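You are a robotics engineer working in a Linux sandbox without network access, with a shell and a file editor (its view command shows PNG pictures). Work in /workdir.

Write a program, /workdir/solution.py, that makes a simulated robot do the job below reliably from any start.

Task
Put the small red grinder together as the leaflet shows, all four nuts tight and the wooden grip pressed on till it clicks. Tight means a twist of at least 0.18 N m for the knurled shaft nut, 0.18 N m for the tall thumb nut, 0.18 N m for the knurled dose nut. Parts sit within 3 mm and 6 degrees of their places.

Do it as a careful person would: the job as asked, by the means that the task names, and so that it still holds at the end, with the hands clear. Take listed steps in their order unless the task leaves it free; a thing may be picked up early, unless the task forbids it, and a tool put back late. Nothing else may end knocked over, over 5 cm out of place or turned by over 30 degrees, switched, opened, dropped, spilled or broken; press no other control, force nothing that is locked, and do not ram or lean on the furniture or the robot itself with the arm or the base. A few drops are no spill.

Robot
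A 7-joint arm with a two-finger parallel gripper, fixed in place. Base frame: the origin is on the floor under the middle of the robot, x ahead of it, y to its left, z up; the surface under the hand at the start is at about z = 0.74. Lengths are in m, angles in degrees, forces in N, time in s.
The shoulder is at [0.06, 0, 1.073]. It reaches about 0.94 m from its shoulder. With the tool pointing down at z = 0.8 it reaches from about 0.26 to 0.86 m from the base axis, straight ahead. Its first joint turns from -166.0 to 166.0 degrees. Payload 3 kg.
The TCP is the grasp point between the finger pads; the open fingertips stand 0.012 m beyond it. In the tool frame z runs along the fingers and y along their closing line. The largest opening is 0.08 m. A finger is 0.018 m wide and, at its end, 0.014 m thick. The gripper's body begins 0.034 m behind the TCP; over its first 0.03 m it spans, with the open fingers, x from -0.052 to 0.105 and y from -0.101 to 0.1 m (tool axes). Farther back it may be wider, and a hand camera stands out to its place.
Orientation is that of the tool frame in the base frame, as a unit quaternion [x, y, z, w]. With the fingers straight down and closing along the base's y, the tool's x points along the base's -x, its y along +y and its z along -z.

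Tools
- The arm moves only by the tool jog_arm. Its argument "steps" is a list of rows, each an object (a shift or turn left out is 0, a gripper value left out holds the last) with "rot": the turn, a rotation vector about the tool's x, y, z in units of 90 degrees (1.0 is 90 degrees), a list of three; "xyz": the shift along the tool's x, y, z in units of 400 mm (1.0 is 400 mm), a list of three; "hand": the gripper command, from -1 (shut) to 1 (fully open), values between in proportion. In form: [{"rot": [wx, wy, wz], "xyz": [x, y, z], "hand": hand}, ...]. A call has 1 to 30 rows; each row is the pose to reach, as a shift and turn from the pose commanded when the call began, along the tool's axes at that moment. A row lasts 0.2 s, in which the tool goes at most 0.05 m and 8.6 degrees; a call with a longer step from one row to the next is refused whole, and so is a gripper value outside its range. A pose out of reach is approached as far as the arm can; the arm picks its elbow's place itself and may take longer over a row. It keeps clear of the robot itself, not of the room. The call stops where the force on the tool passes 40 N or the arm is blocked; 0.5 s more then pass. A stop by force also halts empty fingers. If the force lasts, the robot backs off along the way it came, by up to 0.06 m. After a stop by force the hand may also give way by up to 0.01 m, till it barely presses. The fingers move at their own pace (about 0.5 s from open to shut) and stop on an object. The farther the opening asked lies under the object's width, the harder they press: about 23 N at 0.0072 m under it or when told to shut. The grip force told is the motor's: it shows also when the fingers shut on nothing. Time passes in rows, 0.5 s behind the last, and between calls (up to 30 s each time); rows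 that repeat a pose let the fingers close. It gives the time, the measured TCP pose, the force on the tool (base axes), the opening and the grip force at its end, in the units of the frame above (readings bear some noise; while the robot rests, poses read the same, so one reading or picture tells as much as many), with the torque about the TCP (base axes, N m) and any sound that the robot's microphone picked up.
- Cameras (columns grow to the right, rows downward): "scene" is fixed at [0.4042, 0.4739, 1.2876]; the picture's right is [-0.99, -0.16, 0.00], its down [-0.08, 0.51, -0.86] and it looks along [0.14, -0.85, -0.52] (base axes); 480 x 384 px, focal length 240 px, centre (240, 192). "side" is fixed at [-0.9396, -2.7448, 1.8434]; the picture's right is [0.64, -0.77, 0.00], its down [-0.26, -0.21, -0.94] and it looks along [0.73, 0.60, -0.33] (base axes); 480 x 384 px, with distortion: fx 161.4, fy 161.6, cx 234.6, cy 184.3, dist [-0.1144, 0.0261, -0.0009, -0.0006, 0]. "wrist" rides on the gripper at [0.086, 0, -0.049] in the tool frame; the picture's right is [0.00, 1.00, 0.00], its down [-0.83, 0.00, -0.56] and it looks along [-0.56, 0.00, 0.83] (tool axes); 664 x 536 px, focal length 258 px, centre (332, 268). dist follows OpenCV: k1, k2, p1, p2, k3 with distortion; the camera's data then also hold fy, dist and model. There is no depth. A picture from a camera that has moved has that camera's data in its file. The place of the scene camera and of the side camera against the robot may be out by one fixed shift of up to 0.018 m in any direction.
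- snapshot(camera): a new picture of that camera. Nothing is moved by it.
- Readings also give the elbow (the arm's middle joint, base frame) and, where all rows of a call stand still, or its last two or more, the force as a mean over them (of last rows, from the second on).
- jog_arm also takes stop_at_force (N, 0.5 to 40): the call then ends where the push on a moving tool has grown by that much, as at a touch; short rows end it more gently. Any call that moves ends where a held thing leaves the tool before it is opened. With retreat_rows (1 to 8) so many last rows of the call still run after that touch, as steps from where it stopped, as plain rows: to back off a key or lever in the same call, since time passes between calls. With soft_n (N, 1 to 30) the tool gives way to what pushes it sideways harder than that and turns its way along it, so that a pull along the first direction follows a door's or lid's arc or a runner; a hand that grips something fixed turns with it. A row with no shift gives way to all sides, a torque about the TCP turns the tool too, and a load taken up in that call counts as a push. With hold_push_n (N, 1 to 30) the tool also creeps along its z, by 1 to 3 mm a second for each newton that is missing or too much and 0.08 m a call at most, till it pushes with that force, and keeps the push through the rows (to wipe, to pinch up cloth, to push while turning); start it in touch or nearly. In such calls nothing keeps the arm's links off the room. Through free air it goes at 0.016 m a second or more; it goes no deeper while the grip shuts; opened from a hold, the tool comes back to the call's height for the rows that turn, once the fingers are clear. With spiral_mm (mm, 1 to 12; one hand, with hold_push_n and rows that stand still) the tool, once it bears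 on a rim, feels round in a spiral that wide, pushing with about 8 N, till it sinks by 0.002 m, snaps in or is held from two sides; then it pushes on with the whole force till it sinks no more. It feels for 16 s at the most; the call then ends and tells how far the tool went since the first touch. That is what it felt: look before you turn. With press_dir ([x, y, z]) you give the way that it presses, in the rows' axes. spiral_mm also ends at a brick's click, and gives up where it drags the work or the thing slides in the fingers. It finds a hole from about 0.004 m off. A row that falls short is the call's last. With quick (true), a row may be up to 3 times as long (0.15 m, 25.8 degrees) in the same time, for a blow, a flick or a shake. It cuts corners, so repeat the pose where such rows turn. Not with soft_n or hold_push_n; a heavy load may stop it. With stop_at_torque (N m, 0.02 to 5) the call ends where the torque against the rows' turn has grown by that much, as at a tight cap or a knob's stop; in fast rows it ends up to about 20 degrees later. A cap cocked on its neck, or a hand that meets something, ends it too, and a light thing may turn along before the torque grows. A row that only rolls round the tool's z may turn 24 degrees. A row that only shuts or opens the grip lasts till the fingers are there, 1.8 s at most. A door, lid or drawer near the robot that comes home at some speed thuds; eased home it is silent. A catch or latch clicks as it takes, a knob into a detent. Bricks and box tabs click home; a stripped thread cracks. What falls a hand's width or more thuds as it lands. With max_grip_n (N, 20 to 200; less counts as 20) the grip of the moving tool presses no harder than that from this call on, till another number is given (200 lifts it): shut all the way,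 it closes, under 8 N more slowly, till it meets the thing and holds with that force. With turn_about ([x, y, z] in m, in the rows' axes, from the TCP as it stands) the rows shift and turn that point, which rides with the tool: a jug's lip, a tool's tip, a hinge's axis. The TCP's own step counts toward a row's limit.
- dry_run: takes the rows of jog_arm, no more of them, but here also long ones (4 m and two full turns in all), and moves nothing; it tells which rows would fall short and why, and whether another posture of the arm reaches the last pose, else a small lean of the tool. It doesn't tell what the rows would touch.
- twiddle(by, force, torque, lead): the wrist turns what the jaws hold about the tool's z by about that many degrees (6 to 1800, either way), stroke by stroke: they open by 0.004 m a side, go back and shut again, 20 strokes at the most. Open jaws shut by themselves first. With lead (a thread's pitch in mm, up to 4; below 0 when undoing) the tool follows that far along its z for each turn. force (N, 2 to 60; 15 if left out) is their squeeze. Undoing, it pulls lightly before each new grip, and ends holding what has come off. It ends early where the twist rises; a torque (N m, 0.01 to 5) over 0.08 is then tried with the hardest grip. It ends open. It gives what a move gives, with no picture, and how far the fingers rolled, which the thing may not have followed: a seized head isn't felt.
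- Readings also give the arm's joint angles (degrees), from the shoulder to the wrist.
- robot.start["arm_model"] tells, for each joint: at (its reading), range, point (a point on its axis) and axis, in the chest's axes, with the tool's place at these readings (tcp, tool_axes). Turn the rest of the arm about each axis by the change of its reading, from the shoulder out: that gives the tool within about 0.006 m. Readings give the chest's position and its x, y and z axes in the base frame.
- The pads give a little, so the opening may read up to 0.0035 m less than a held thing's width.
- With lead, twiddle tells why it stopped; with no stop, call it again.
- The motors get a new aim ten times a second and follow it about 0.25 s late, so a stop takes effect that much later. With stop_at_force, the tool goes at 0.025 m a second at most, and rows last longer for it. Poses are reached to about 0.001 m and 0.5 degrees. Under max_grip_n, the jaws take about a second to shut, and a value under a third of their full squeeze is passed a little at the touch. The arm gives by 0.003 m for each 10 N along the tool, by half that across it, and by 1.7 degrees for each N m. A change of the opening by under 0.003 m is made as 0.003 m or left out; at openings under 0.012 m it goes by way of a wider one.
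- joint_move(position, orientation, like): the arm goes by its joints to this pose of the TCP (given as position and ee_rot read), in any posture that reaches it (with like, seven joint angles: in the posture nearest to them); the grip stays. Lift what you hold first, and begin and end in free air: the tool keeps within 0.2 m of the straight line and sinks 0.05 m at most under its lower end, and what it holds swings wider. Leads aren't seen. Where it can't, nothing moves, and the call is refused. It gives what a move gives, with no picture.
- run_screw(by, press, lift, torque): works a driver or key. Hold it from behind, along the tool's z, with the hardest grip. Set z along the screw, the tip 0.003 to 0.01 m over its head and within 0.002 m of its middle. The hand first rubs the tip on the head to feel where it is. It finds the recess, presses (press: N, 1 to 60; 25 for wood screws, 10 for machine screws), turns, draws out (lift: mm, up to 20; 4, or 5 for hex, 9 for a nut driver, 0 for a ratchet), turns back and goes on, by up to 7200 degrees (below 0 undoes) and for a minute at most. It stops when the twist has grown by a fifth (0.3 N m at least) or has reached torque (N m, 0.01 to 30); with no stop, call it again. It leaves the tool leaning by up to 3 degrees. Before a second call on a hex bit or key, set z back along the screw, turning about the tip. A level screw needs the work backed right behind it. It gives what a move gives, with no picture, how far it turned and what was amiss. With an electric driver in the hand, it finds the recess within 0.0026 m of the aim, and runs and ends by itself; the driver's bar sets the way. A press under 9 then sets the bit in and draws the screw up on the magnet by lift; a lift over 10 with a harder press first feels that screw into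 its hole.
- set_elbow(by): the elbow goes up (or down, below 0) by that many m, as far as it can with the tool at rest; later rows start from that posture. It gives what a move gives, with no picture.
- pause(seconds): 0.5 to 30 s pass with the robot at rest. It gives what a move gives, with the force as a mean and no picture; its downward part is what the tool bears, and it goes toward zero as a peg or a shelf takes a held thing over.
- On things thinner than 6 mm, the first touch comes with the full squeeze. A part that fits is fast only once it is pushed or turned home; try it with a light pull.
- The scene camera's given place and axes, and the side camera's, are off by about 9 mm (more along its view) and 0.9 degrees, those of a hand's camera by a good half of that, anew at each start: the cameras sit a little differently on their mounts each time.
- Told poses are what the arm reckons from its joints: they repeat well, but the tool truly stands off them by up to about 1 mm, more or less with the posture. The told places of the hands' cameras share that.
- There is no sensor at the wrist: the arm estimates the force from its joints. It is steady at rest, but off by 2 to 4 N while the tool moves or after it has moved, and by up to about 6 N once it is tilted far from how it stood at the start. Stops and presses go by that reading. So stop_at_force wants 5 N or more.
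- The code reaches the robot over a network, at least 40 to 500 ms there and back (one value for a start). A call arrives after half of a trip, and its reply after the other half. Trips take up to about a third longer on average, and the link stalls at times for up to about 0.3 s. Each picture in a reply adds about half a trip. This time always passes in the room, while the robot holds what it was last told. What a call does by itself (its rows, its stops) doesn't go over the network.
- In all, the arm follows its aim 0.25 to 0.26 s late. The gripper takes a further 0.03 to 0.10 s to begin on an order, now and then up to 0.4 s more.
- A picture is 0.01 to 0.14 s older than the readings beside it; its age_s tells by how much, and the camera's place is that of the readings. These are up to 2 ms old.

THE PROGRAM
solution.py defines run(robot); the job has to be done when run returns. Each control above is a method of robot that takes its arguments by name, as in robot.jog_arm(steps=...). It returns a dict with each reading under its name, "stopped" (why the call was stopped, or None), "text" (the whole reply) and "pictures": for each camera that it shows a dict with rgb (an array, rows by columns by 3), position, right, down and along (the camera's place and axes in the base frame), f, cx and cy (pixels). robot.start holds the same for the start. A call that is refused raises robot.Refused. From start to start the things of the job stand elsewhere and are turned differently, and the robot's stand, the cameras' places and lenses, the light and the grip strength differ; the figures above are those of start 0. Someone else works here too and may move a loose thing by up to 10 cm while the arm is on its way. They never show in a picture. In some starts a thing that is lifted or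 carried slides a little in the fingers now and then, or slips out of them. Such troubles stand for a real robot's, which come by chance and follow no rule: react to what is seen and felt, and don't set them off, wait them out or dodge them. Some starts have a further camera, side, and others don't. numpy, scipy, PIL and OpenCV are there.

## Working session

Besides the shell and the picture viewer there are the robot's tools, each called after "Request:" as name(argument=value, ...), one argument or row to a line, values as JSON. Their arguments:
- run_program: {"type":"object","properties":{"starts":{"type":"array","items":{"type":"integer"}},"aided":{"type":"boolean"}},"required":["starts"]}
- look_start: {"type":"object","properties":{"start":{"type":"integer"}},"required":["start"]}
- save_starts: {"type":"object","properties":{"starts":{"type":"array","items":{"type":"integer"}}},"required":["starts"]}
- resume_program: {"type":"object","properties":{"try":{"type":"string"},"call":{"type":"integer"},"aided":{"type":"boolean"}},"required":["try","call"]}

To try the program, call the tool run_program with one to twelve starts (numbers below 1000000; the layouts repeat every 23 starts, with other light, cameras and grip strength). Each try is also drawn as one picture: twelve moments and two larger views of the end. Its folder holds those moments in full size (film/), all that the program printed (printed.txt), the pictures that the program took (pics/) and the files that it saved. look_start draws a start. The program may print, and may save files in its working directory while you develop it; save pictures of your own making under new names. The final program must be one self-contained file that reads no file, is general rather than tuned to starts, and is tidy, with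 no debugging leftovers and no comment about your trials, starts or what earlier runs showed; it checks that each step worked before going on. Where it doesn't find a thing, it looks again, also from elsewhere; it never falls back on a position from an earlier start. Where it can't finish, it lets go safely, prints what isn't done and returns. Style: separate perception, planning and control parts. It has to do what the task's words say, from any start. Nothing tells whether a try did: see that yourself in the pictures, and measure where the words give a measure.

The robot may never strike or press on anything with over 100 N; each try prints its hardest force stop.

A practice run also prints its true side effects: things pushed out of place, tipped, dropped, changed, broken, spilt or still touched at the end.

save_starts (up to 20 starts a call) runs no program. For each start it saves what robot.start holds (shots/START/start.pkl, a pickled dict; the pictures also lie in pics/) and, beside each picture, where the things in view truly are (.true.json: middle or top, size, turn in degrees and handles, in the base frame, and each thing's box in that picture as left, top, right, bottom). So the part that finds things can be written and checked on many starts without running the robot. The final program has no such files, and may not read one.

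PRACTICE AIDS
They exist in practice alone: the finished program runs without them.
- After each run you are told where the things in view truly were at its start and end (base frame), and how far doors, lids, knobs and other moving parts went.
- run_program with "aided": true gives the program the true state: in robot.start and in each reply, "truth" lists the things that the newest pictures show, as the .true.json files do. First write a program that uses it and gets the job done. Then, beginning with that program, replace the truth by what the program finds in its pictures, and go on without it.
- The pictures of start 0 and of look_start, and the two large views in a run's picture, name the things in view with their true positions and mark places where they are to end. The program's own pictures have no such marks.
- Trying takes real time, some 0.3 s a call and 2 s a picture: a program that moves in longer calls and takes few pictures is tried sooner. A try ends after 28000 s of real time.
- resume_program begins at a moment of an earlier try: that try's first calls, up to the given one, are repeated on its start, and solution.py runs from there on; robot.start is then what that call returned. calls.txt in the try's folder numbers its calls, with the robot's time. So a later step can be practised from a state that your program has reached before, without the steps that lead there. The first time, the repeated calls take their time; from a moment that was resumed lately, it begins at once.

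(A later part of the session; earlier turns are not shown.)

```bash
cd /workdir && cat src/d_gone.py src/d_know.py src/e_chain.py
```

```text
def directions(step):
    """Slopes and headings of directions that lie about a step apart all over the sphere."""
    return [(slope, azimuth) for slope in np.linspace(0, np.pi, round(np.pi / step) + 1) for azimuth in
            np.linspace(0, 2 * np.pi, max(1, round(2 * np.pi * np.sin(slope) / step)), endpoint=False)]


@functools.lru_cache(maxsize=None)
def aspects(kind):
    """Rotations for all the ways in which a thing can lie; sides to see it from, and its outline from each."""
    spins = np.arange(0, 360 / kind.folds, 30 if kind.folds < 6 else 20) * DEG if kind.folds else [0]
    rotations = np.array([turn(Z * azimuth) @ turn(Y * slope) @ turn(Z * spin)
                          for slope, azimuth in directions(15 * DEG) for spin in spins])
    sides = np.array([np.sin(slope) * level(azimuth) + np.cos(slope) * Z for slope, azimuth in directions(12 * DEG)])
    shape, outlines = kind.shape, []
    for side in sides:
        points, ways = shape.outline(shape.middle + 0.25 * side, shape.span / 16)
        outlines.append(np.array([points - shape.middle, ways])[:, np.linspace(0, len(points) - 1, 64).astype(int)])
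    return rotations, sides, np.array(outlines)


class Rummage(Search):
    """Looks for a thing that has fallen, and may lie any way up and on or against anything."""

    def __init__(self, body, views, kind, known):
        super().__init__(body, views)
        self.kind = kind
        self.known = [thing for thing in known if thing.kind is not NEXT_TABLE]
        self.screens = [(thing.shape, thing.pose) for thing in self.known
                        if thing.shape.high[2] > 25 * MM and thing.kind is not GLASS]

    def unexplained(self, view):
        """The picture's edges, less those of the known things."""
        explained = 1 - view.uncovered([(thing.shape, thing.pose) for thing in self.known if thing.loose or thing.kind is EASEL])
        for thing in self.known:
            others = [screen for screen in self.screens if screen[1] is not thing.pose]
            explained[tuple(np.round(visible_outline(view, thing.shape, thing.pose, others, 1.5)[1]).astype(int).T[::-1])] = 1
        return np.linalg.norm(view.grain, axis=2) * (1 - cv2.dilate(explained, np.ones((5, 5))))

    def tinted(self, view):
        """How well each pixel or a neighbour has its colour, from 0 to 1."""
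        return cv2.dilate(view.tint(self.kind.tint, self.body), np.ones((5, 5))) * view.clear / np.float32(255)

    def perches(self):
        """Points at which its middle may be: a little over the table or over a known thing."""
        span = self.kind.shape.span
        step = max(span / 5, 5 * MM)
        cells = np.mgrid[TOP_LOW[0]:TOP_HIGH[0]:step, TOP_LOW[1]:TOP_HIGH[1]:step, 0:1].reshape(3, -1).T
        floors = np.vstack([apply(self.body, cells)] + [apply(thing.pose, thing.shape.skin(step))
                                                        for thing in self.known if thing.kind is not EASEL])
        points = np.vstack([floors + share * span * Z for share in (0.3, 0.7)])
        points = points[np.unique(np.round(points / step), axis=0, return_index=True)[1]]
        return points[BODY.shape.distance(apply(inverse(self.body), points)) > 2 * MM]

    def traces(self, count):
        """The places about which the views show the most of its colour and of unexplained edges."""
        points, span = self.perches(), self.kind.shape.span
        alike = [(thing.shape, thing.pose) for thing in self.known if thing.kind.tint == self.kind.tint]
        sums, weights = np.zeros((2, len(points)))
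        for view in self.views:
            bare = view.uncovered(alike) * np.float32(0.15 * (self.kind.tint != "steel"))
            signs = (np.maximum(0, self.unexplained(view) - 0.3) + bare) * self.tinted(view)
            summed = cv2.integral(signs * view.over_table(self.body))
            pixels, size = view.project(points), span * view.focal / np.linalg.norm(points - view.camera[:3, 3], axis=1)
            seen = view.shows(pixels)
            seen[seen] = ~screened(points[seen], view.camera[:3, 3], self.screens)
            for share in (0.45, 0.85):
                (left, top), (right, bottom) = (np.clip(pixels[seen] + 1 + side * share * size[seen, None], 0,
                                                        view.clear.shape[::-1]).astype(int).T for side in (-1, 1))
                inside = summed[bottom, right] - summed[bottom, left] - summed[top, right] + summed[top, left]
                sums[seen] += np.sqrt(np.maximum(inside, 0)) / share / span
            weights[seen] += size[seen] / span
        scores, places = sums / (weights + 800), []
        for _ in range(count):
            places.append(points[scores.argmax()])
            scores[np.linalg.norm(points - places[-1], axis=1) < max(span, 20 * MM)] = 0
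        return places

    def guesses(self, middle, step, views, count):
        """Poses within three steps of a place that the views bear out, the best first, no two alike."""
        shape, (rotations, sides, outlines) = self.kind.shape, aspects(self.kind)
        grid = np.array(list(itertools.product(range(-3, 4), repeat=3)))
        places = middle + step * grid[np.linalg.norm(grid, axis=1) < 3.5]
        scores = np.zeros((len(places), len(rotations)))
        for view in views:
            eye = view.camera[:3, 3] - middle
            points, ways = outlines[(eye @ rotations @ sides.T).argmax(axis=1)].swapaxes(0, 1) @ rotations.swapaxes(1, 2)
            pixels = view.project(middle + points)
            along = np.float32(doubled(unit(view.project(middle + points + 1e-4 * ways) - pixels)))
            along -= 0.7 * along.mean(axis=1, keepdims=True)
            hidden = screened(middle + points[:, ::4].reshape(-1, 3), view.camera[:3, 3], self.screens)
            along *= ~hidden.reshape(len(points), -1, 1).repeat(4, axis=1)
            grain = cv2.GaussianBlur(view.grain * self.tinted(view)[..., None], (0, 0),
                                     0.5 * step * view.focal / np.linalg.norm(eye))
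            for row, shift in zip(scores, view.project(places) - view.project(middle)):
                row -= np.einsum("ijk,ijk->i", sample(grain, np.float32(pixels + shift)), along)
        depths = (rotations[:, 2] @ (shape.skin(shape.span / 5) - shape.middle).T).min(axis=1)
        scores[places[:, 2:] + depths < TABLE - step - 0.1 * shape.span] = -np.inf
        for _ in range(count):
            place, best = np.unravel_index(scores.argmax(), scores.shape)
            yield frame(places[place] - rotations[best] @ shape.middle, rotations[best])
            scores[:, rotations[:, :, 2] @ rotations[best, :, 2] > 0.9] = -np.inf

    def refine(self, pose, views):
        """Fits a rough pose; gives the pose, its score and how much of the views' edges it explains."""
        kind, shape = self.kind, self.kind.shape
        spread = np.r_[[shape.span / 8] * 3, 8 * DEG, 8 * DEG, 8 * DEG * bool(kind.folds)]
        pose = fit(shape, pose, views, spread, (7, 5, 4, 3, 2), self.screens, (np.eye(3), pose[:3, :3]))
        if kind.folds:
            pose = max((pose @ frame(rotation=turn(Z * spin * DEG)) for spin in range(0, 360 // kind.folds, 6)),
                       key=lambda spun: mean_support(shape, spun, views))
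        pose = fit(shape, pose, views, spread, (4, 3, 2, 1.5), self.screens, (np.eye(3), pose[:3, :3]))
        score = likeness(kind, pose, views, self.body, self.screens) * self.poise(pose)
        return pose, score, sum(support(shape, pose, view, self.screens).sum() for view in views)

    def poise(self, pose):
        """How well the table and the known things would bear it at that pose: 0 if it floats or reaches into them."""
        points = apply(pose, self.kind.shape.skin(2 * MM))
        gaps = np.min([points[:, 2] - TABLE] + [thing.shape.distance(apply(inverse(thing.pose), points))
                                                for thing in self.known], axis=0)
        sunk = points[:, 2].min() < TABLE - 5 * MM or np.mean(gaps < -2 * MM) > 0.08 or np.mean(gaps < 0.7 * MM) > 0.5
        overboard = (np.abs(apply(inverse(self.body) @ pose, self.kind.centre)[:2]) > TOP_HIGH).any()
        if sunk or overboard or gaps.min() > 4 * MM:
            return 0.0
        feet = cv2.convexHull(np.float32(points[gaps < max(0.0, gaps.min()) + 2.5 * MM, :2] / MM))
        inside = cv2.pointPolygonTest(feet, tuple(apply(pose, self.kind.centre)[:2] / MM), True)
        return float(np.interp(inside, (-8, -2), (0.65, 1)))

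    def match(self, place):
        """The score and pose of the best match about a place."""
        shape, found = self.kind.shape, []
        for step in np.maximum(shape.span / np.array([6, 12]), 2 * MM):
            views = self.best_views(shape, frame(place - shape.middle), self.screens)
            if not views:
                return 0.0, None
            guesses = list(self.guesses(place, step, views, 3))
            found += [self.refine(pose, views) for pose in guesses]
            pose, score, _ = max(found, key=lambda entry: entry[1] * entry[2])
            place = apply(pose if score > 0.4 else guesses[0], shape.middle)
        return score, pose

    def suspects(self):
        """The few best matches that lie apart, the best first."""
        found = []
        for score, pose in sorted(map(self.match, self.traces(7)), key=lambda entry: -entry[0]):
            thing = Thing(self.kind, pose, loose=True) if score > 0.17 else None
            if thing and all(np.linalg.norm(thing.middle - other.middle) > 15 * MM for other in found):
                found.append(thing)
        return found[:3]


class Group:
    """Things that are fitted to the pictures as one, given in the frame of the first."""

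    def __init__(self, things):
        self.members = [(thing.shape, inverse(things[0].pose) @ thing.pose) for thing in things]
        self.middle = apply(inverse(things[0].pose), things[-1].middle)

    def outline(self, eye, step):
        found = []
        for member in self.members:
            shape, pose = member
            points, ways = shape.outline(apply(inverse(pose), eye), step)
            points = apply(pose, points)
            seen = ~screened(points, eye, [other for other in self.members if other is not member])
            found.append((points[seen], ways[seen] @ pose[:3, :3].T))
        return tuple(map(np.vstack, zip(*found)))


def mean_support(shape, pose, views, screens=()):
    edges = np.concatenate([support(shape, pose, view, screens) for view in views])
    return edges.sum() / (len(edges) + 10)


class Imprint:
    """The edges that one picture shows of a thing, which are followed more surely than those of its drawing."""

    def __init__(self, kind, pose, view):
        shape, back = kind.shape, inverse(pose) @ view.camera
        self.middle, self.span = shape.middle, shape.span
        found = [(*visible_outline(view, shape, pose, spacing=2), 2.5, 0.4)]
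        if kind is not GLASS:
            skin = shape.skin(max(shape.span / 24, 0.7 * MM))
            points = apply(inverse(back), skin[~shape.hides(skin, back[:3, 3])])
            pixels = view.pixels(points)
            grain = sample(view.grain, pixels)
            marks = np.flatnonzero(view.shows(pixels) & (np.linalg.norm(grain, axis=1) > 0.7))
            marks = marks[::1 + len(marks) // 400]
            normals = level(np.arctan2(grain[marks, 1], grain[marks, 0]) / 2)[:2].T
            found.append((points[marks], pixels[marks], normals, 1.0, 0.75))
        edges = []
        for points, pixels, normals, reach, least in found:
            shifts = edge_offsets(view, pixels, normals, reach)[0][:, None] * normals
            shown = (sample(view.grain, pixels + shifts) * doubled(normals)).sum(axis=1) > least
            points[:, :2] += shifts * points[:, 2:] / view.focal
            edges.append((apply(back, points[shown]), (normals[shown, ::-1] * [1, -1]) @ back[:3, :2].T))
        self.edges = tuple(map(np.vstack, zip(*edges)))

    def outline(self, eye, step):
        return self.edges


class Load(Thing):
    """A thing in the fingers, with its pose in the tool's frame. It is first seen just as it has been gripped."""

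    def __init__(self, kind, pose, view):
        super().__init__(kind, pose)
        self.opening = view.opening
        self.spins = bool(kind.folds) and self.opening > 8 * MM
        views = [view.from_tool()]
        ray = unit((self.middle - views[0].camera[:3, 3]) * [1, 0, 1])
        spread = np.r_[0.15 * MM, 0.4 * MM, MM, 0.2 * DEG, 0.2 * DEG, 2 * DEG * self.spins]
        self.move(fit(self.shape, self.spun(self.shape, views), views, spread, (4, 3, 2.5, 2),
                      axes=(np.array([ray, Y, np.cross(ray, Y)]).T, pose[:3, :3])))
        self.imprint = Imprint(kind, self.pose, views[0])

    def spun(self, shape, views):
        """Its pose, turned about its own axis as far as the views show."""
        spins = np.arange(-18, 19, 1.5) * DEG if self.spins else np.zeros(1)
        poses = np.array([self.pose @ frame(rotation=turn(Z * spin)) for spin in spins])
        return poses[np.argmax(sweep(shape, poses, views, 0.8 * MM, eye=views[0].camera[:3, 3]) - np.abs(spins) / 10)]

    def track(self, view):
        """Follows it if it has slid along the pads or turned between them; gives how well it shows."""
        views, pad = [view.from_tool()], frame(PAD_MIDDLE * Z)
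        slides = np.array(list(itertools.product(np.arange(-6, 7, 1.5) * MM, np.arange(-10, 11) * MM, np.arange(-30, 31, 3) * DEG)))
        slid = np.array([pad @ frame((x, 0, z), turn(Y * swing)) for x, z, swing in slides]) @ inverse(pad) @ self.pose
        scores = sweep(self.imprint, slid, views, 0.8 * MM) - np.abs(slides) @ [10, 3, 0.2]
        spread = np.r_[MM, 0.3 * MM, 1.5 * MM, 0.5 * DEG, 1.5 * DEG, (2 if self.spins else 0.5) * DEG]
        best = mean_support(self.imprint, self.pose, views) + 0.08, self.pose
        for guess in (self.pose, self.spun(self.imprint, views), slid[scores.argmax()]):
            pose = fit(self.imprint, guess, views, spread, (2.5, 2, 1.5, 1.5), axes=(np.eye(3), np.c_[X, Y, guess[:3, 2]]))
            sideways = abs((apply(pose, self.shape.middle) - self.middle)[0])
            best = max(best, (mean_support(self.imprint, pose, views) - 20 * sideways, pose), key=lambda entry: entry[0])
        self.move(best[1])
        return best[0]


class Bench:
    """What is known of the things on the table."""

    def __init__(self, body):
        self.body = Thing(BODY, body)
        self.things = [self.body]
        self.surveyed = False
        self.fitted = {}
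        self.missing = list(INVENTORY)
        self.fallen = set()
        self.clue = None
        self.decoys = []

    def loose(self, kind):
        return [thing for thing in self.things if thing.loose and thing.kind is kind]

    def screens(self, thing=None):
        return [(other.shape, other.pose) for other in self.things if other is not thing and other.high[2] > TABLE + 25 * MM]

    def calibrate(self, views):
        """Finds how the camera sits on the hand, and with that the grinder's pose, from views all round it."""
        pose, mount = frame(np.r_[self.body.pose[:2, 3], TABLE], self.body.pose[:3, :3]), views[0].mount
        guesses = np.vstack([neighbours(shifted(pose, lift * Z), 4 * MM, 8, np.radians([-3, 0, 3]))
                             for lift in np.arange(-20, 21, 4) * MM])
        seen = np.array([guesses[sweep(BODY.shape, guesses, [view], 4 * MM, eye=view.camera[:3, 3]).argmax()] for view in views])
        slopes = np.array([np.c_[X, Y, -view.camera[:3, :3]] for view in views])
        offsets, trust = seen[:, :3, 3] - pose[:3, 3], np.ones(len(views))
        for _ in range(8):
            weighted = np.vstack(slopes * trust[:, None, None]).T
            shifts = np.linalg.solve(weighted @ np.vstack(slopes) + 0.02 * np.eye(5), weighted @ offsets.ravel())
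            trust = 1 / (1 + np.sum((slopes @ shifts - offsets) ** 2, axis=1) / (5 * MM) ** 2)
        pose = shifted(pose, np.r_[shifts[:2], 0])
        mount.error = mount.error @ frame(shifts[2:])
        for reaches in ((8, 6, 4, 3, 2), (4, 3, 2, 1.5, 1.2)):
            pose = fit(BODY.shape, pose, views, np.r_[5 * MM, 5 * MM, 0, 0, 0, 2 * DEG], reaches,
                       mount_spread=np.r_[[4 * MM] * 3, [0.5 * DEG] * 3])
        self.body.move(pose)
        return mean_support(BODY.shape, self.body.pose, views)

    def search(self, views, least, about=None):
        """Looks for the missing things that have not fallen, all over the table or about a point."""
        low, high = TOP_LOW, TOP_HIGH
        if about is not None:
            middle = apply(inverse(self.body.pose), about)[:2]
            low, high = np.clip([middle - 0.2, middle + 0.2], TOP_LOW, TOP_HIGH)
        search = Search(self.body.pose, views, low, high)
        for kind in sorted((kind for kind in self.missing if kind not in self.fallen), key=INVENTORY.index):
            known = self.things + [decoy for decoy in self.decoys if decoy.kind is kind and least < 0.5]
            score, pose = search.find(kind, known)
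            if score >= least:
                self.add(kind, pose)

    def add(self, kind, pose):
        self.missing.remove(kind)
        self.things.append(max(Thing(kind, pose).versions(), key=lambda version: version.pose[2, 2]))
        self.things[-1].loose = bool(kind.holds)

    def drop(self, thing):
        """Notes that a thing has fallen from its pose, so that it may be anywhere and any way up."""
        self.things = [other for other in self.things if other is not thing]
        self.missing.append(thing.kind)
        self.fallen.add(thing.kind)
        self.clue = thing.middle

    def lose(self, thing):
        self.things.remove(thing)
        self.missing.append(thing.kind)
        self.decoys.append(thing)

    def confirm(self, thing, views):
        """Measures a loose thing anew; tells whether it is there, or None if the views do not show its place."""
        screens, points = self.screens(thing), thing.points() + 3 * MM * Z
        views = [view for view in views if np.mean(view.shows(view.project(points))
                                                   & ~screened(points, view.camera[:3, 3], screens)) > 0.6]
        if not views:
            return None
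        if thing.low[2] > TABLE + 14 * MM and BODY.shape.distance(apply(inverse(self.body.pose), thing.middle)) < 0.12:
            there = self.inspect(thing, views, 0)
        else:
            pose = settle(thing.kind, thing.pose, views, screens, 2 * MM, (5, 4, 3, 2, 1.5))
            there = bool(likeness(thing.kind, pose, views, self.body.pose, screens) >= 0.3
                         or mean_support(thing.shape, pose, views, screens) > 0.55)
            thing.move(pose if there else thing.pose)
        if there and thing.kind is HOUSING:
            thing.move(facing(thing.pose, views, screens))
        return there

    def review(self, views, about):
        """Checks the loose things near a point and follows those that have moved; tells whether none has."""
        near = [thing for thing in self.things if thing.loose and np.linalg.norm(thing.middle - about) < 0.16 + thing.shape.span]
        gone = [thing for thing in near if self.confirm(thing, views) is False]
        for thing in gone:
            self.lose(thing)
        if gone:
            self.search(views, 0.5, about)
            self.clue = about
        return not gone

    def sighted_body(self, views, screens):
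        """The grinder's pose as these views show it, which takes up the arm's small errors in this posture."""
        return fit(Group([self.body, *self.fitted.values()]), self.body.pose, views, np.r_[[MM] * 3, [0.15 * DEG] * 3],
                   (4, 3, 2, 1.5), screens)

    def inspect(self, part, views, rise):
        """Measures a part that should be on the grinder, or up to so far above; tells whether it shows there."""
        kind = part.kind
        seen = self.sighted_body(views, [(part.shape, part.pose)]) @ inverse(self.body.pose)
        screens = [(thing.shape, seen @ thing.pose) for thing in (self.body, *self.fitted.values())
                   if thing.kind is not GLASS and thing is not part]
        spread = np.r_[1.5 * MM, 1.5 * MM, 1.5 * MM, 2 * DEG, 2 * DEG, 4 * DEG * bool(kind.folds)]
        found = []
        for lift in np.arange(0, rise + 5 * MM, 5 * MM):
            pose = fit(part.shape, shifted(seen @ part.pose, lift * Z), views, spread, (6, 5, 4, 3, 2, 1.5), screens)
            found.append((mean_support(part.shape, pose, views, screens), pose))
            if found[-1][0] > 0.5:
                break
        score, pose = max(found, key=lambda entry: entry[0])
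        part.move(inverse(seen) @ pose)
        return bool(score > 0.33)


# ======================================================================================
# Planning
# ======================================================================================

class Chain:
    """The arm's kinematics, for many postures at once."""

    def __init__(self, start):
        model = start["arm_model"]
        chest = frame(start["chest position"], np.array(start["chest axes"], float).T)
        self.rest = np.radians(model["at"])
        self.low, self.high = np.radians(model["range"]).T
        self.middle = (self.low + self.high) / 2
        self.points = apply(chest, model["point"])
        self.axes = unit(np.array(model["axis"]) @ chest[:3, :3].T)
        self.tool = chest @ frame(model["tcp"], Rotation.from_matrix(np.array(model["tool_axes"]).T).as_matrix())
        self.shoulder = self.points[1]
        self.cross = np.array([np.cross(np.eye(3), axis) for axis in self.axes])

    def forward(self, joints):
        """The tool's poses, and the joints' points and axes."""
        rotation, shift = np.tile(np.eye(3), (len(joints), 1, 1)), np.zeros((len(joints), 3))
        points, axes = [], []
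        for angle, point, axis, cross in zip((joints - self.rest).T, self.points, self.axes, self.cross):
            points.append(rotation @ point + shift)
            axes.append(rotation @ axis)
            angle = angle[:, None, None]
            rotation = rotation @ (np.eye(3) + np.sin(angle) * cross + (1 - np.cos(angle)) * (cross @ cross))
            shift = points[-1] - rotation @ point
        poses = np.tile(np.eye(4), (len(joints), 1, 1))
        poses[:, :3, :3], poses[:, :3, 3] = rotation, shift
        return poses @ self.tool, np.stack(points, axis=1), np.stack(axes, axis=1)

    def seeds(self, poses):
        """Elbow-up postures that face the poses and have about their roll."""
        wrists = poses[:, :3, 3] - 0.2 * poses[:, :3, 2] - self.shoulder
        joints = np.tile(np.radians([0.0, 25, 0, 100, 0, 70, 0]), (len(poses), 1))
        joints[:, 0] = np.arctan2(wrists[:, 1], wrists[:, 0])
        relative = self.forward(joints)[0][:, :3, :3].transpose(0, 2, 1) @ poses[:, :3, :3]
        roll = np.arctan2(relative[:, 1, 0] - relative[:, 0, 1], relative[:, 0, 0] + relative[:, 1, 1])
        joints[:, 6] = self.middle[6] + wrap(roll - self.middle[6])
        return joints

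    def solve(self, poses, seeds=None):
        """Postures for the poses, and the slack (radians) that each leaves to a limit; below 0 if none."""
        joints = self.seeds(poses) if seeds is None else np.array(np.broadcast_to(seeds, (len(poses), 7)))
        low, high = self.low.copy(), self.high.copy()
        low[3], high[3] = 28 * DEG, 184 * DEG  # where the elbow cannot fold so far, the arm swings it aside
        liked = joints.copy()
        for count in range(30):
            reached, points, axes = self.forward(joints)
            miss = np.c_[poses[:, :3, 3] - reached[:, :3, 3], 0.3 * Rotation.from_matrix(
                poses[:, :3, :3] @ reached[:, :3, :3].transpose(0, 2, 1)).as_rotvec()]
            slope = np.concatenate([np.cross(axes, reached[:, None, :3, 3] - points), 0.3 * axes], axis=2)
            drift = (liked - joints) * np.array([0, 0, 0.3, 0, 0.1, 0, 0]) * (count < 20)
            square = slope.transpose(0, 2, 1) @ slope + np.eye(6) * (2e-3 if count < 10 else 2e-5)
            wanted = miss - np.einsum("nji,nj->ni", slope, drift)
            step = drift + (slope @ np.linalg.solve(square, wanted[..., None]))[..., 0]
            step /= np.maximum(1, np.abs(step).max(axis=1, keepdims=True) / 0.4)
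            joints = np.clip(joints + step, low, high)
        slack = np.minimum(joints - low, high - joints).min(axis=1)
        return joints, np.where(np.linalg.norm(miss, axis=1) < 0.3 * MM, slack, -1.0)

    def ease(self, joints, slack):
        """The slack, less what an elbow that is folded tight takes from it."""
        return np.where(slack >= 0, np.minimum(slack, 163 * DEG - joints[:, 3]), -np.inf)

    def strain(self, joints, slack):
        """The cost of postures that are near a limit, or have the wrist stretched straight."""
        cost = (1.5 * np.maximum(0, 1 - self.ease(joints, slack) / (25 * DEG)) ** 2
                + 6 * np.maximum(0, joints[:, 3] / (6 * DEG) - 28) ** 2 + 0.9 * np.maximum(0, 1 - joints[:, 5] / (8 * DEG)) ** 2
                + 0.3 * joints[:, 4] ** 4 + 0.04 * (joints[:, 6] - self.middle[6]) ** 2)
        return np.where(slack > 1 * DEG, cost, np.inf)

    def links(self, joints):
        """The middles of balls, 50 mm in radius, that hold the forearm and the wrist."""
        _, points, axes = self.forward(joints)
        elbow, wrist, flange = points[:, 3], points[:, 5], points[:, 6] - 0.1 * axes[:, 6]
        forearm = [wrist - back * MM * axes[:, 4] + side * MM * axes[:, 5] for back, side in
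                   ((0, -12), (0, 35), (0, 85), (55, 60), (110, 55), (160, 25), (200, 0), (250, 0), (300, 0))]
        return np.stack(forearm + [elbow, flange, (flange + wrist) / 2], axis=1)
```

```bash
cd /workdir && sed -n 1,330p src/f_plan.py
```

```text
def surface(shape, step):
    points = shape.skin(step)
    return np.float32(points[shape.distance(points) > -0.1 * step])


@functools.lru_cache(maxsize=None)
def finger_points(opening):
    return surface(Shape(*finger_blocks(opening, opening)), 4 * MM)


def placed(poses, points):
    """The points as each of the poses places them; x, y and z come first."""
    poses = np.float32(poses).transpose(1, 0, 2)[:3]
    return poses[..., :3] @ np.float32(points.T) + poses[..., 3:]


HAND_POINTS = surface(HAND, 11 * MM)
HAND_CORNERS = np.vstack([solid.hull() for solid in HAND.solids])
# Margins in mm, from the least that will do, and the cost of having none wider.
FINGER_MARGINS = ((1, 3.0), (2, 1.5), (3.5, 0.5), (6, 0.0))
HAND_MARGINS = ((3.5, 3.0), (7, 1.0), (13, 0.0))
PLAYS = ((6.5, 0.0), (4.5, 0.5), (2.8, 1.5))


class Relief:
    """The tops and undersides of things, or of what they have above some height, over a square of level cells."""

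    def __init__(self, things, middle, reach, cell, above=0.0):
        self.low = np.float32(middle[:2]) - reach
        self.cell = cell
        self.size = int(2 * reach / cell)
        layers = np.full((2, self.size ** 2), -9, np.float32)
        for thing in things:
            if (np.abs(thing.low + thing.high - 2 * middle) < thing.high - thing.low + 2 * reach)[:2].all():
                points = placed(thing.pose[None], thing.shape.skin(1.3 * cell))[:, 0]
                points = points[:, points[2] > above]
                for layer, sign in zip(layers, (1, -1)):
                    np.maximum.at(layer, self.cells(points), sign * points[2])
        layers = layers.reshape(2, self.size, self.size)
        layers[:, [0, -1]] = layers[:, :, [0, -1]] = -9
        self.layers = [cv2.morphologyEx(layer, cv2.MORPH_CLOSE, np.ones((3, 3))) for layer in layers]
        self.grown = {}

    def cells(self, points):
        row, column = (np.clip((points[axis] - self.low[axis]) / self.cell, 0, self.size - 1).astype(np.int32)
                       for axis in (0, 1))
        return row * self.size + column

    def layer(self, index, margin):
        """The tops (0) or the negated undersides (1), grown by a margin in mm."""
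        if (index, margin) not in self.grown:
            grow = cv2.dilate if margin > 0 else cv2.erode
            disc = cv2.getStructuringElement(cv2.MORPH_ELLIPSE, (2 * round(abs(margin) * MM / self.cell) + 1,) * 2)
            layer = grow(self.layers[index], disc) + np.float32(margin * MM)
            layer[[0, -1]] = layer[:, [0, -1]] = -9
            self.grown[index, margin] = layer.ravel()
        return self.grown[index, margin]

    def crowding(self, points, margins, way=()):
        """The cost, for each set of points, of leaving by the corners of a way and then straight up."""
        costs = np.zeros(points.shape[1])
        stops = [np.zeros(3)] + [start + share * (end - start) for start, end in zip([np.zeros(3), *way], way)
                                 for share in (0.1, 0.25, 0.5, 0.75, 1)]
        for stop in stops:
            moved = points + np.float32(np.atleast_2d(stop)).T[..., None]
            cells, here = self.cells(moved), np.full(len(costs), np.inf)
            for margin, cost in margins:
                clear = moved[2] > self.layer(0, margin)[cells]
                if stop is not stops[-1]:
                    clear |= -moved[2] > self.layer(1, margin)[cells]
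                here[clear.all(axis=1)] = cost
            costs = np.maximum(costs, here)
        return costs

    def clears(self, points, margin, way=()):
        return self.crowding(points, [(margin, 0.0)], way) == 0

    def covers(self, points):
        """Whether something hangs or lies over any of the points."""
        undersides = -self.layer(1, -1.5)[self.cells(points)]
        return ((undersides > points[2] + 4 * MM) & (undersides < 8)).any()


class Room:
    """What the arm has to keep clear of: things, and a level floor."""

    def __init__(self, things, floor=TABLE):
        self.things = list(things)
        self.floor = floor
        self.reliefs = {}

    def without(self, thing):
        return Room([other for other in self.things if other is not thing], self.floor)

    def whole(self):
        return Relief(self.things, np.zeros(3), 1.2, 4 * MM)

    def astray(self):
        return Relief([thing for thing in self.things if thing.loose], np.zeros(3), 1.2, 8 * MM)

    def headroom(self, points):
        """How far each set of points may sink and stay well above things, wherever a loose one may have been put."""
        tops = np.maximum(self.whole.layer(0, 20)[self.whole.cells(points)],
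                          self.astray.layer(0, 120)[self.astray.cells(points)] - 105 * MM)
        return (points[2] - np.maximum(tops, self.floor + 35 * MM)).min(axis=1)

    def about(self, point):
        key = tuple(np.round(point[:2] / 0.05))
        if key not in self.reliefs:
            self.reliefs[key] = Relief(self.things, np.r_[key, 0] * 0.05, 0.26, MM)
        return self.reliefs[key]

    def heights(self, points):
        return points[2].min(axis=-1) - self.floor

    def crowding(self, balls):
        """The cost, for each set of the arm's balls, of being so near to things."""
        gaps = balls[..., 2].min(axis=1) - self.floor
        for thing in self.things:
            near = ((balls > thing.low - 80 * MM) & (balls < thing.high + 80 * MM)).all(axis=2)
            if near.any():
                np.minimum.at(gaps, np.nonzero(near)[0], thing.shape.distance(apply(inverse(thing.pose), balls[near])))
        return np.where(gaps > 51 * MM, 6 * np.maximum(0, (82 * MM - gaps) / (27 * MM)) ** 2, np.inf)


class Grasps:
    """Poses of the tool in a thing's frame. A row holds one grasp and those that the thing's symmetry makes of it."""

    def __init__(self, kind, grasps):
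        poses, self.widths, self.costs = map(np.array, zip(*grasps))
        count = kind.folds or 36
        turns = np.array([frame(rotation=turn(Z * 2 * np.pi * index / count)) for index in range(count)])
        self.poses = turns @ poses[:, None]


def leaning(lean):
    """The tool's rotation when it points down, but for a lean about its closing line that raises the camera."""
    return turn(Y * lean) @ np.diag([-1.0, 1, -1])


def pinches(kind, hold, lean, heights, backs):
    """The grasps of one hold with the tool leaning so far about the fingers' closing line."""
    rotation = leaning(lean)
    yaws = np.arange(0, 360 / kind.folds, 360 / hold.turns) * DEG if kind.folds else [0.0]
    touched = np.array(list(itertools.product((-3.5 * MM, 3.5 * MM), np.array([-1, 1]) * (hold.width / 2 - MM), [hold.span.mean()])))
    for (rank, height), place, back in itertools.product(heights, hold.places, backs if lean else [0]):
        pose = frame(np.r_[place, height] + back * np.sign(lean) * X - PAD_MIDDLE * rotation[:, 2], rotation)
        line = apply(inverse(pose), np.r_[place, 0] + np.linspace(*hold.span, 100)[:, None] * Z)
        contact = np.mean(np.abs(line[:, ::2] - [0, PAD_MIDDLE]).max(axis=1) < 8.5 * MM) * np.ptp(hold.span)
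        cost = hold.cost + 0.4 * rank + back / (6 * MM) + 2 * max(0.0, 1 - contact / (9 * MM))
        for turned in (frame(rotation=turn(Z * yaw)) for yaw in yaws if contact > min(4 * MM, 0.9 * np.ptp(hold.span))):
            if (kind.shape.distance(apply(turned, np.r_[place, 0] + touched)).max() < 2 * MM
                    and kind.shape.distance(apply(turned @ pose, finger_points(hold.width + 2 * MM))).min() > 0.2 * MM):
                yield turned @ pose, hold.width, cost


@functools.lru_cache(maxsize=None)
def fitting_grasps(kind):
    """Every pinch across the thing's axis by which it can be fitted."""
    leans = np.r_[0:45:5, 45:141 if kind.rolls else 61:7.5] * DEG
    grasps = []
    for hold, lean in itertools.product(kind.holds, np.r_[leans, -leans[1:]]):
        lowest = hold.floor + 1.8 * MM + 8.6 * MM * np.cos(lean) + 9 * MM * abs(np.sin(lean))
        grasps += pinches(kind, hold, lean, enumerate(np.unique(np.maximum(hold.heights, lowest))), hold.backs)
    return Grasps(kind, grasps)


@functools.lru_cache(maxsize=None)
def turning_grasps(kind):
    """Pinches across the thing's axis from every side, its underside too."""
    grasps = []
    for hold, lean in itertools.product([*kind.holds, *kind.spare_holds], np.arange(-174, 181, 6) * DEG):
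        heights = [(0, hold.span.mean()), *enumerate(hold.heights, 1), *enumerate(hold.span.sum() - hold.heights, 1)]
        grasps += pinches(kind, hold, lean, heights, (0, 4 * MM)[:1 + (hold.width > 8 * MM)])
    return Grasps(kind, grasps)


@functools.lru_cache(maxsize=None)
def slanting_grasps(kind):
    """Pinches of a lying thing by its ends or corners: good enough to shift it, but not to fit it."""
    skin, grasps = kind.shape.skin(MM), []
    skin = skin[np.abs(skin[:, 0]) < 3 * MM]
    for slant, height, lean, back in itertools.product(
            np.arange(-70, 71, 10) * DEG, np.linspace(0.2, 0.8, 5) * kind.shape.high[2],
            np.arange(-40, 41, 10) * DEG, np.array([0, 3.5]) * MM):
        flat = turn(X * slant) @ np.array([-Y, Z, -X]).T
        strip = (skin - height * Z) @ flat
        strip = strip[np.abs(strip[:, 0]) < 9 * MM]
        if not len(strip):
            continue
        ends = np.array([strip[side * strip[:, 1] > (side * strip[:, 1]).max() - 0.4 * MM].mean(axis=0) for side in (-1, 1)])
        width, skew = round(np.ptp(strip[:, 1]) / (2 * MM)) * 2 * MM, np.abs(ends[:, 0]).max()
        if skew < 5.5 * MM:
            pose = frame(height * Z + flat @ [0, ends[:, 1].mean(), -back], flat @ turn(Y * lean)) @ frame(-PAD_MIDDLE * Z)
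            if kind.shape.distance(apply(pose, finger_points(width + 4 * MM))).min() > 0.2 * MM:
                grasps.append((pose, width, (skew + back) / (3 * MM)))
    return Grasps(kind, grasps)


def releases(kind, grasp):
    """The rotations at which a thing so gripped may be let go over the table, and the cost of how it will then lie."""
    leans = np.arange(-180, 180, 6)
    rotations = np.array([leaning(lean * DEG) for lean in leans]) @ grasp[:3, :3].T
    rests = kind.tips_to(rotations)
    costs = (rests + np.roll(rests, 1) + np.roll(rests, -1)) / (12 * DEG) + tilt(rotations) / (6 * DEG)
    return [(rotation, cost) for lean, rotation, cost in zip(leans, rotations, costs) if -55 < lean < 75]


class Access(NamedTuple):
    """How the hand gets at a thing: its way out when open, and its way out when it holds the thing."""
    cost: float
    thing: Thing
    grasp: np.ndarray
    joints: np.ndarray
    width: float
    opening: float
    open_way: tuple
    held_way: tuple


class Site:
    """The ways to get at a thing at one pose among others, worked out as they are asked for.

    For a place where the thing is to be put, held_way says how it gets there; it goes ahead of the hand.
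    """

    def __init__(self, chain, others, thing, grasps, held_way=None, cost=0.0):
        self.chain = chain
        self.others = others
        self.thing = thing
        self.grasps = grasps
        self.held_way = held_way
        self.tools = thing.pose @ grasps.poses
        lean = np.pi - tilt(self.tools)
        lowest = self.tools[..., 2, 3] + (self.tools[..., 2, :3] @ HAND_CORNERS.T).min(axis=-1) - others.floor
        self.costs = np.where(lean < 75 * DEG, cost + (lean / (30 * DEG)) ** 2, np.inf)
        self.costs += np.where(lowest > 3.5 * MM, np.maximum(0, 1 - lowest / (10 * MM)), np.inf)
        if held_way:
            self.costs[(self.tools[..., :3, 3] - thing.middle) @ held_way[-1] < 0] = np.inf
        self.accesses = {}

    def own(self):
        return Relief([self.thing], self.thing.middle, self.thing.shape.span + 20 * MM, MM)

    def lifts(self):
        """The ways by which the thing itself can leave its place, and their costs."""
        if self.held_way is not None:
            return [(self.held_way, 0.0)]
        points = placed(self.thing.pose[None], self.thing.shape.skin(2 * MM))
        near, rise, low = self.others.about(self.thing.middle), 4 * MM * Z, self.thing.low[2]
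        if 12 * MM < low - TABLE < 30 * MM:  # it may lie on the grinder's base, under the doser
            near = Relief(self.others.things, self.thing.middle, self.thing.shape.span + 60 * MM, MM, low + 10 * MM)
        ways = [(rise, rise + 45 * MM * level(angle)) for angle in np.arange(0, 360, 30) * DEG]
        return [((), 0.0)] * (not near.covers(points)) + [(way, 1.5) for way in ways if near.clears(points, -1.5, way)[0]]

    def passes(self, points, margin, way):
        """Whether each set of points gets past the thing itself: by a straight way, if there is one, and then up."""
        free = self.own.clears(points + np.float32(way[0]).T[..., None] if way else points, margin)
        for share in (0, 0.15, 0.35, 0.6) if way else ():
            local = apply(inverse(self.thing.pose), points.transpose(1, 2, 0) + share * way[0][:, None])
            near = np.linalg.norm(local - self.thing.shape.middle, axis=2) < self.thing.shape.span + margin * MM
            free[np.nonzero(near)[0][self.thing.shape.distance(local[near]) < 0.6 * margin * MM]] = False
        return free

    def best(self, rows):
        """For each row of grasps, the cheapest access or None."""
        fresh = [row for row in rows if row not in self.accesses]
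        self.accesses.update(dict.fromkeys(fresh))
        for width in np.unique(self.grasps.widths[fresh]):
            wanted = np.isin(np.arange(len(self.costs)), fresh) & (self.grasps.widths == width)
            chosen = np.argwhere(np.isfinite(self.costs) & wanted[:, None])
            for (row, _), access in zip(chosen, self.assess(tuple(chosen.T), width) if len(chosen) else ()):
                if access.cost < (self.accesses[row].cost if self.accesses[row] else np.inf):
                    self.accesses[row] = access
        return [self.accesses[row] for row in rows]

    def assess(self, chosen, width):
        tools, near = self.tools[chosen], self.others.about(self.thing.middle)
        hand, shut = placed(tools, HAND_POINTS), placed(tools, finger_points(width))
        costs, openings, backed = np.full(len(tools), np.inf), np.zeros(len(tools)), np.zeros(len(tools), bool)
        back = -60 * MM * tools[:, :3, 2]
        for slanting in (False, True):
            rest = np.flatnonzero((costs > 2) & (tools[:, 2, 2] > -0.98) if slanting else costs > 0)
            way = (back[rest],) if slanting else ()
            extra = slanting + near.crowding(hand[:, rest], HAND_MARGINS, way)
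            extra[~self.passes(hand[:, rest], HAND_MARGINS[0][0], way)] = np.inf
            for play, cost in PLAYS:
                opening = float(np.clip(width + 2 * play * MM, 13 * MM, 80 * MM))
                live = extra + cost < costs[rest]
                index, live_way = rest[live], tuple(corner[live] for corner in way)
                fingers = placed(tools[index], finger_points(opening))
                total = extra[live] + cost + near.crowding(fingers, FINGER_MARGINS, live_way)
                better = (total < costs[index]) & self.passes(fingers, 1, live_way) & (self.others.heights(fingers) > MM)
                costs[index[better]], openings[index[better]], backed[index[better]] = total[better], opening, slanting
        lift = np.full(len(tools), -1)
        for number, (way, cost) in enumerate(self.lifts):
            rest = np.flatnonzero(np.isfinite(costs) & (lift < 0))
            extra = 0.5 * near.crowding(shut[:, rest], FINGER_MARGINS, way) + cost
            good = np.isfinite(extra) & near.clears(hand[:, rest], HAND_MARGINS[0][0], way)
            costs[rest[good]] += extra[good]
            lift[rest[good]] = number
        costs[lift < 0] = np.inf
        joints, live = np.zeros((len(tools), 7)), lift >= 0
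        if live.any():
            joints[live], slack = self.chain.solve(tools[live])
            costs[live] += (self.costs[chosen][live] + self.chain.strain(joints[live], slack)
                            + self.others.crowding(self.chain.links(joints[live])))
            hovers = tools.copy()
            hovers[:, :3, 3] += back * backed[:, None]
            hovers[:, 2, 3] = np.maximum(hovers[:, 2, 3], self.thing.high[2] + 37 * MM)
            costs[np.flatnonzero(live)[self.chain.solve(hovers[live], joints[live])[1] < 0]] = np.inf
            for corner in (self.held_way or ())[-2:]:
                costs[live] += self.chain.strain(*self.chain.solve(frame(corner) @ tools[live], joints[live])) / 2
        return [Access(costs[index], self.thing, grasp, joints[index], width, openings[index],
                       (back[index],) if backed[index] else (), self.lifts[lift[index]][0] if live[index] else ())
                for index, grasp in enumerate(self.grasps.poses[chosen])]


class Transfer(NamedTuple):
    cost: float
    pick: Access
    place: Access
```

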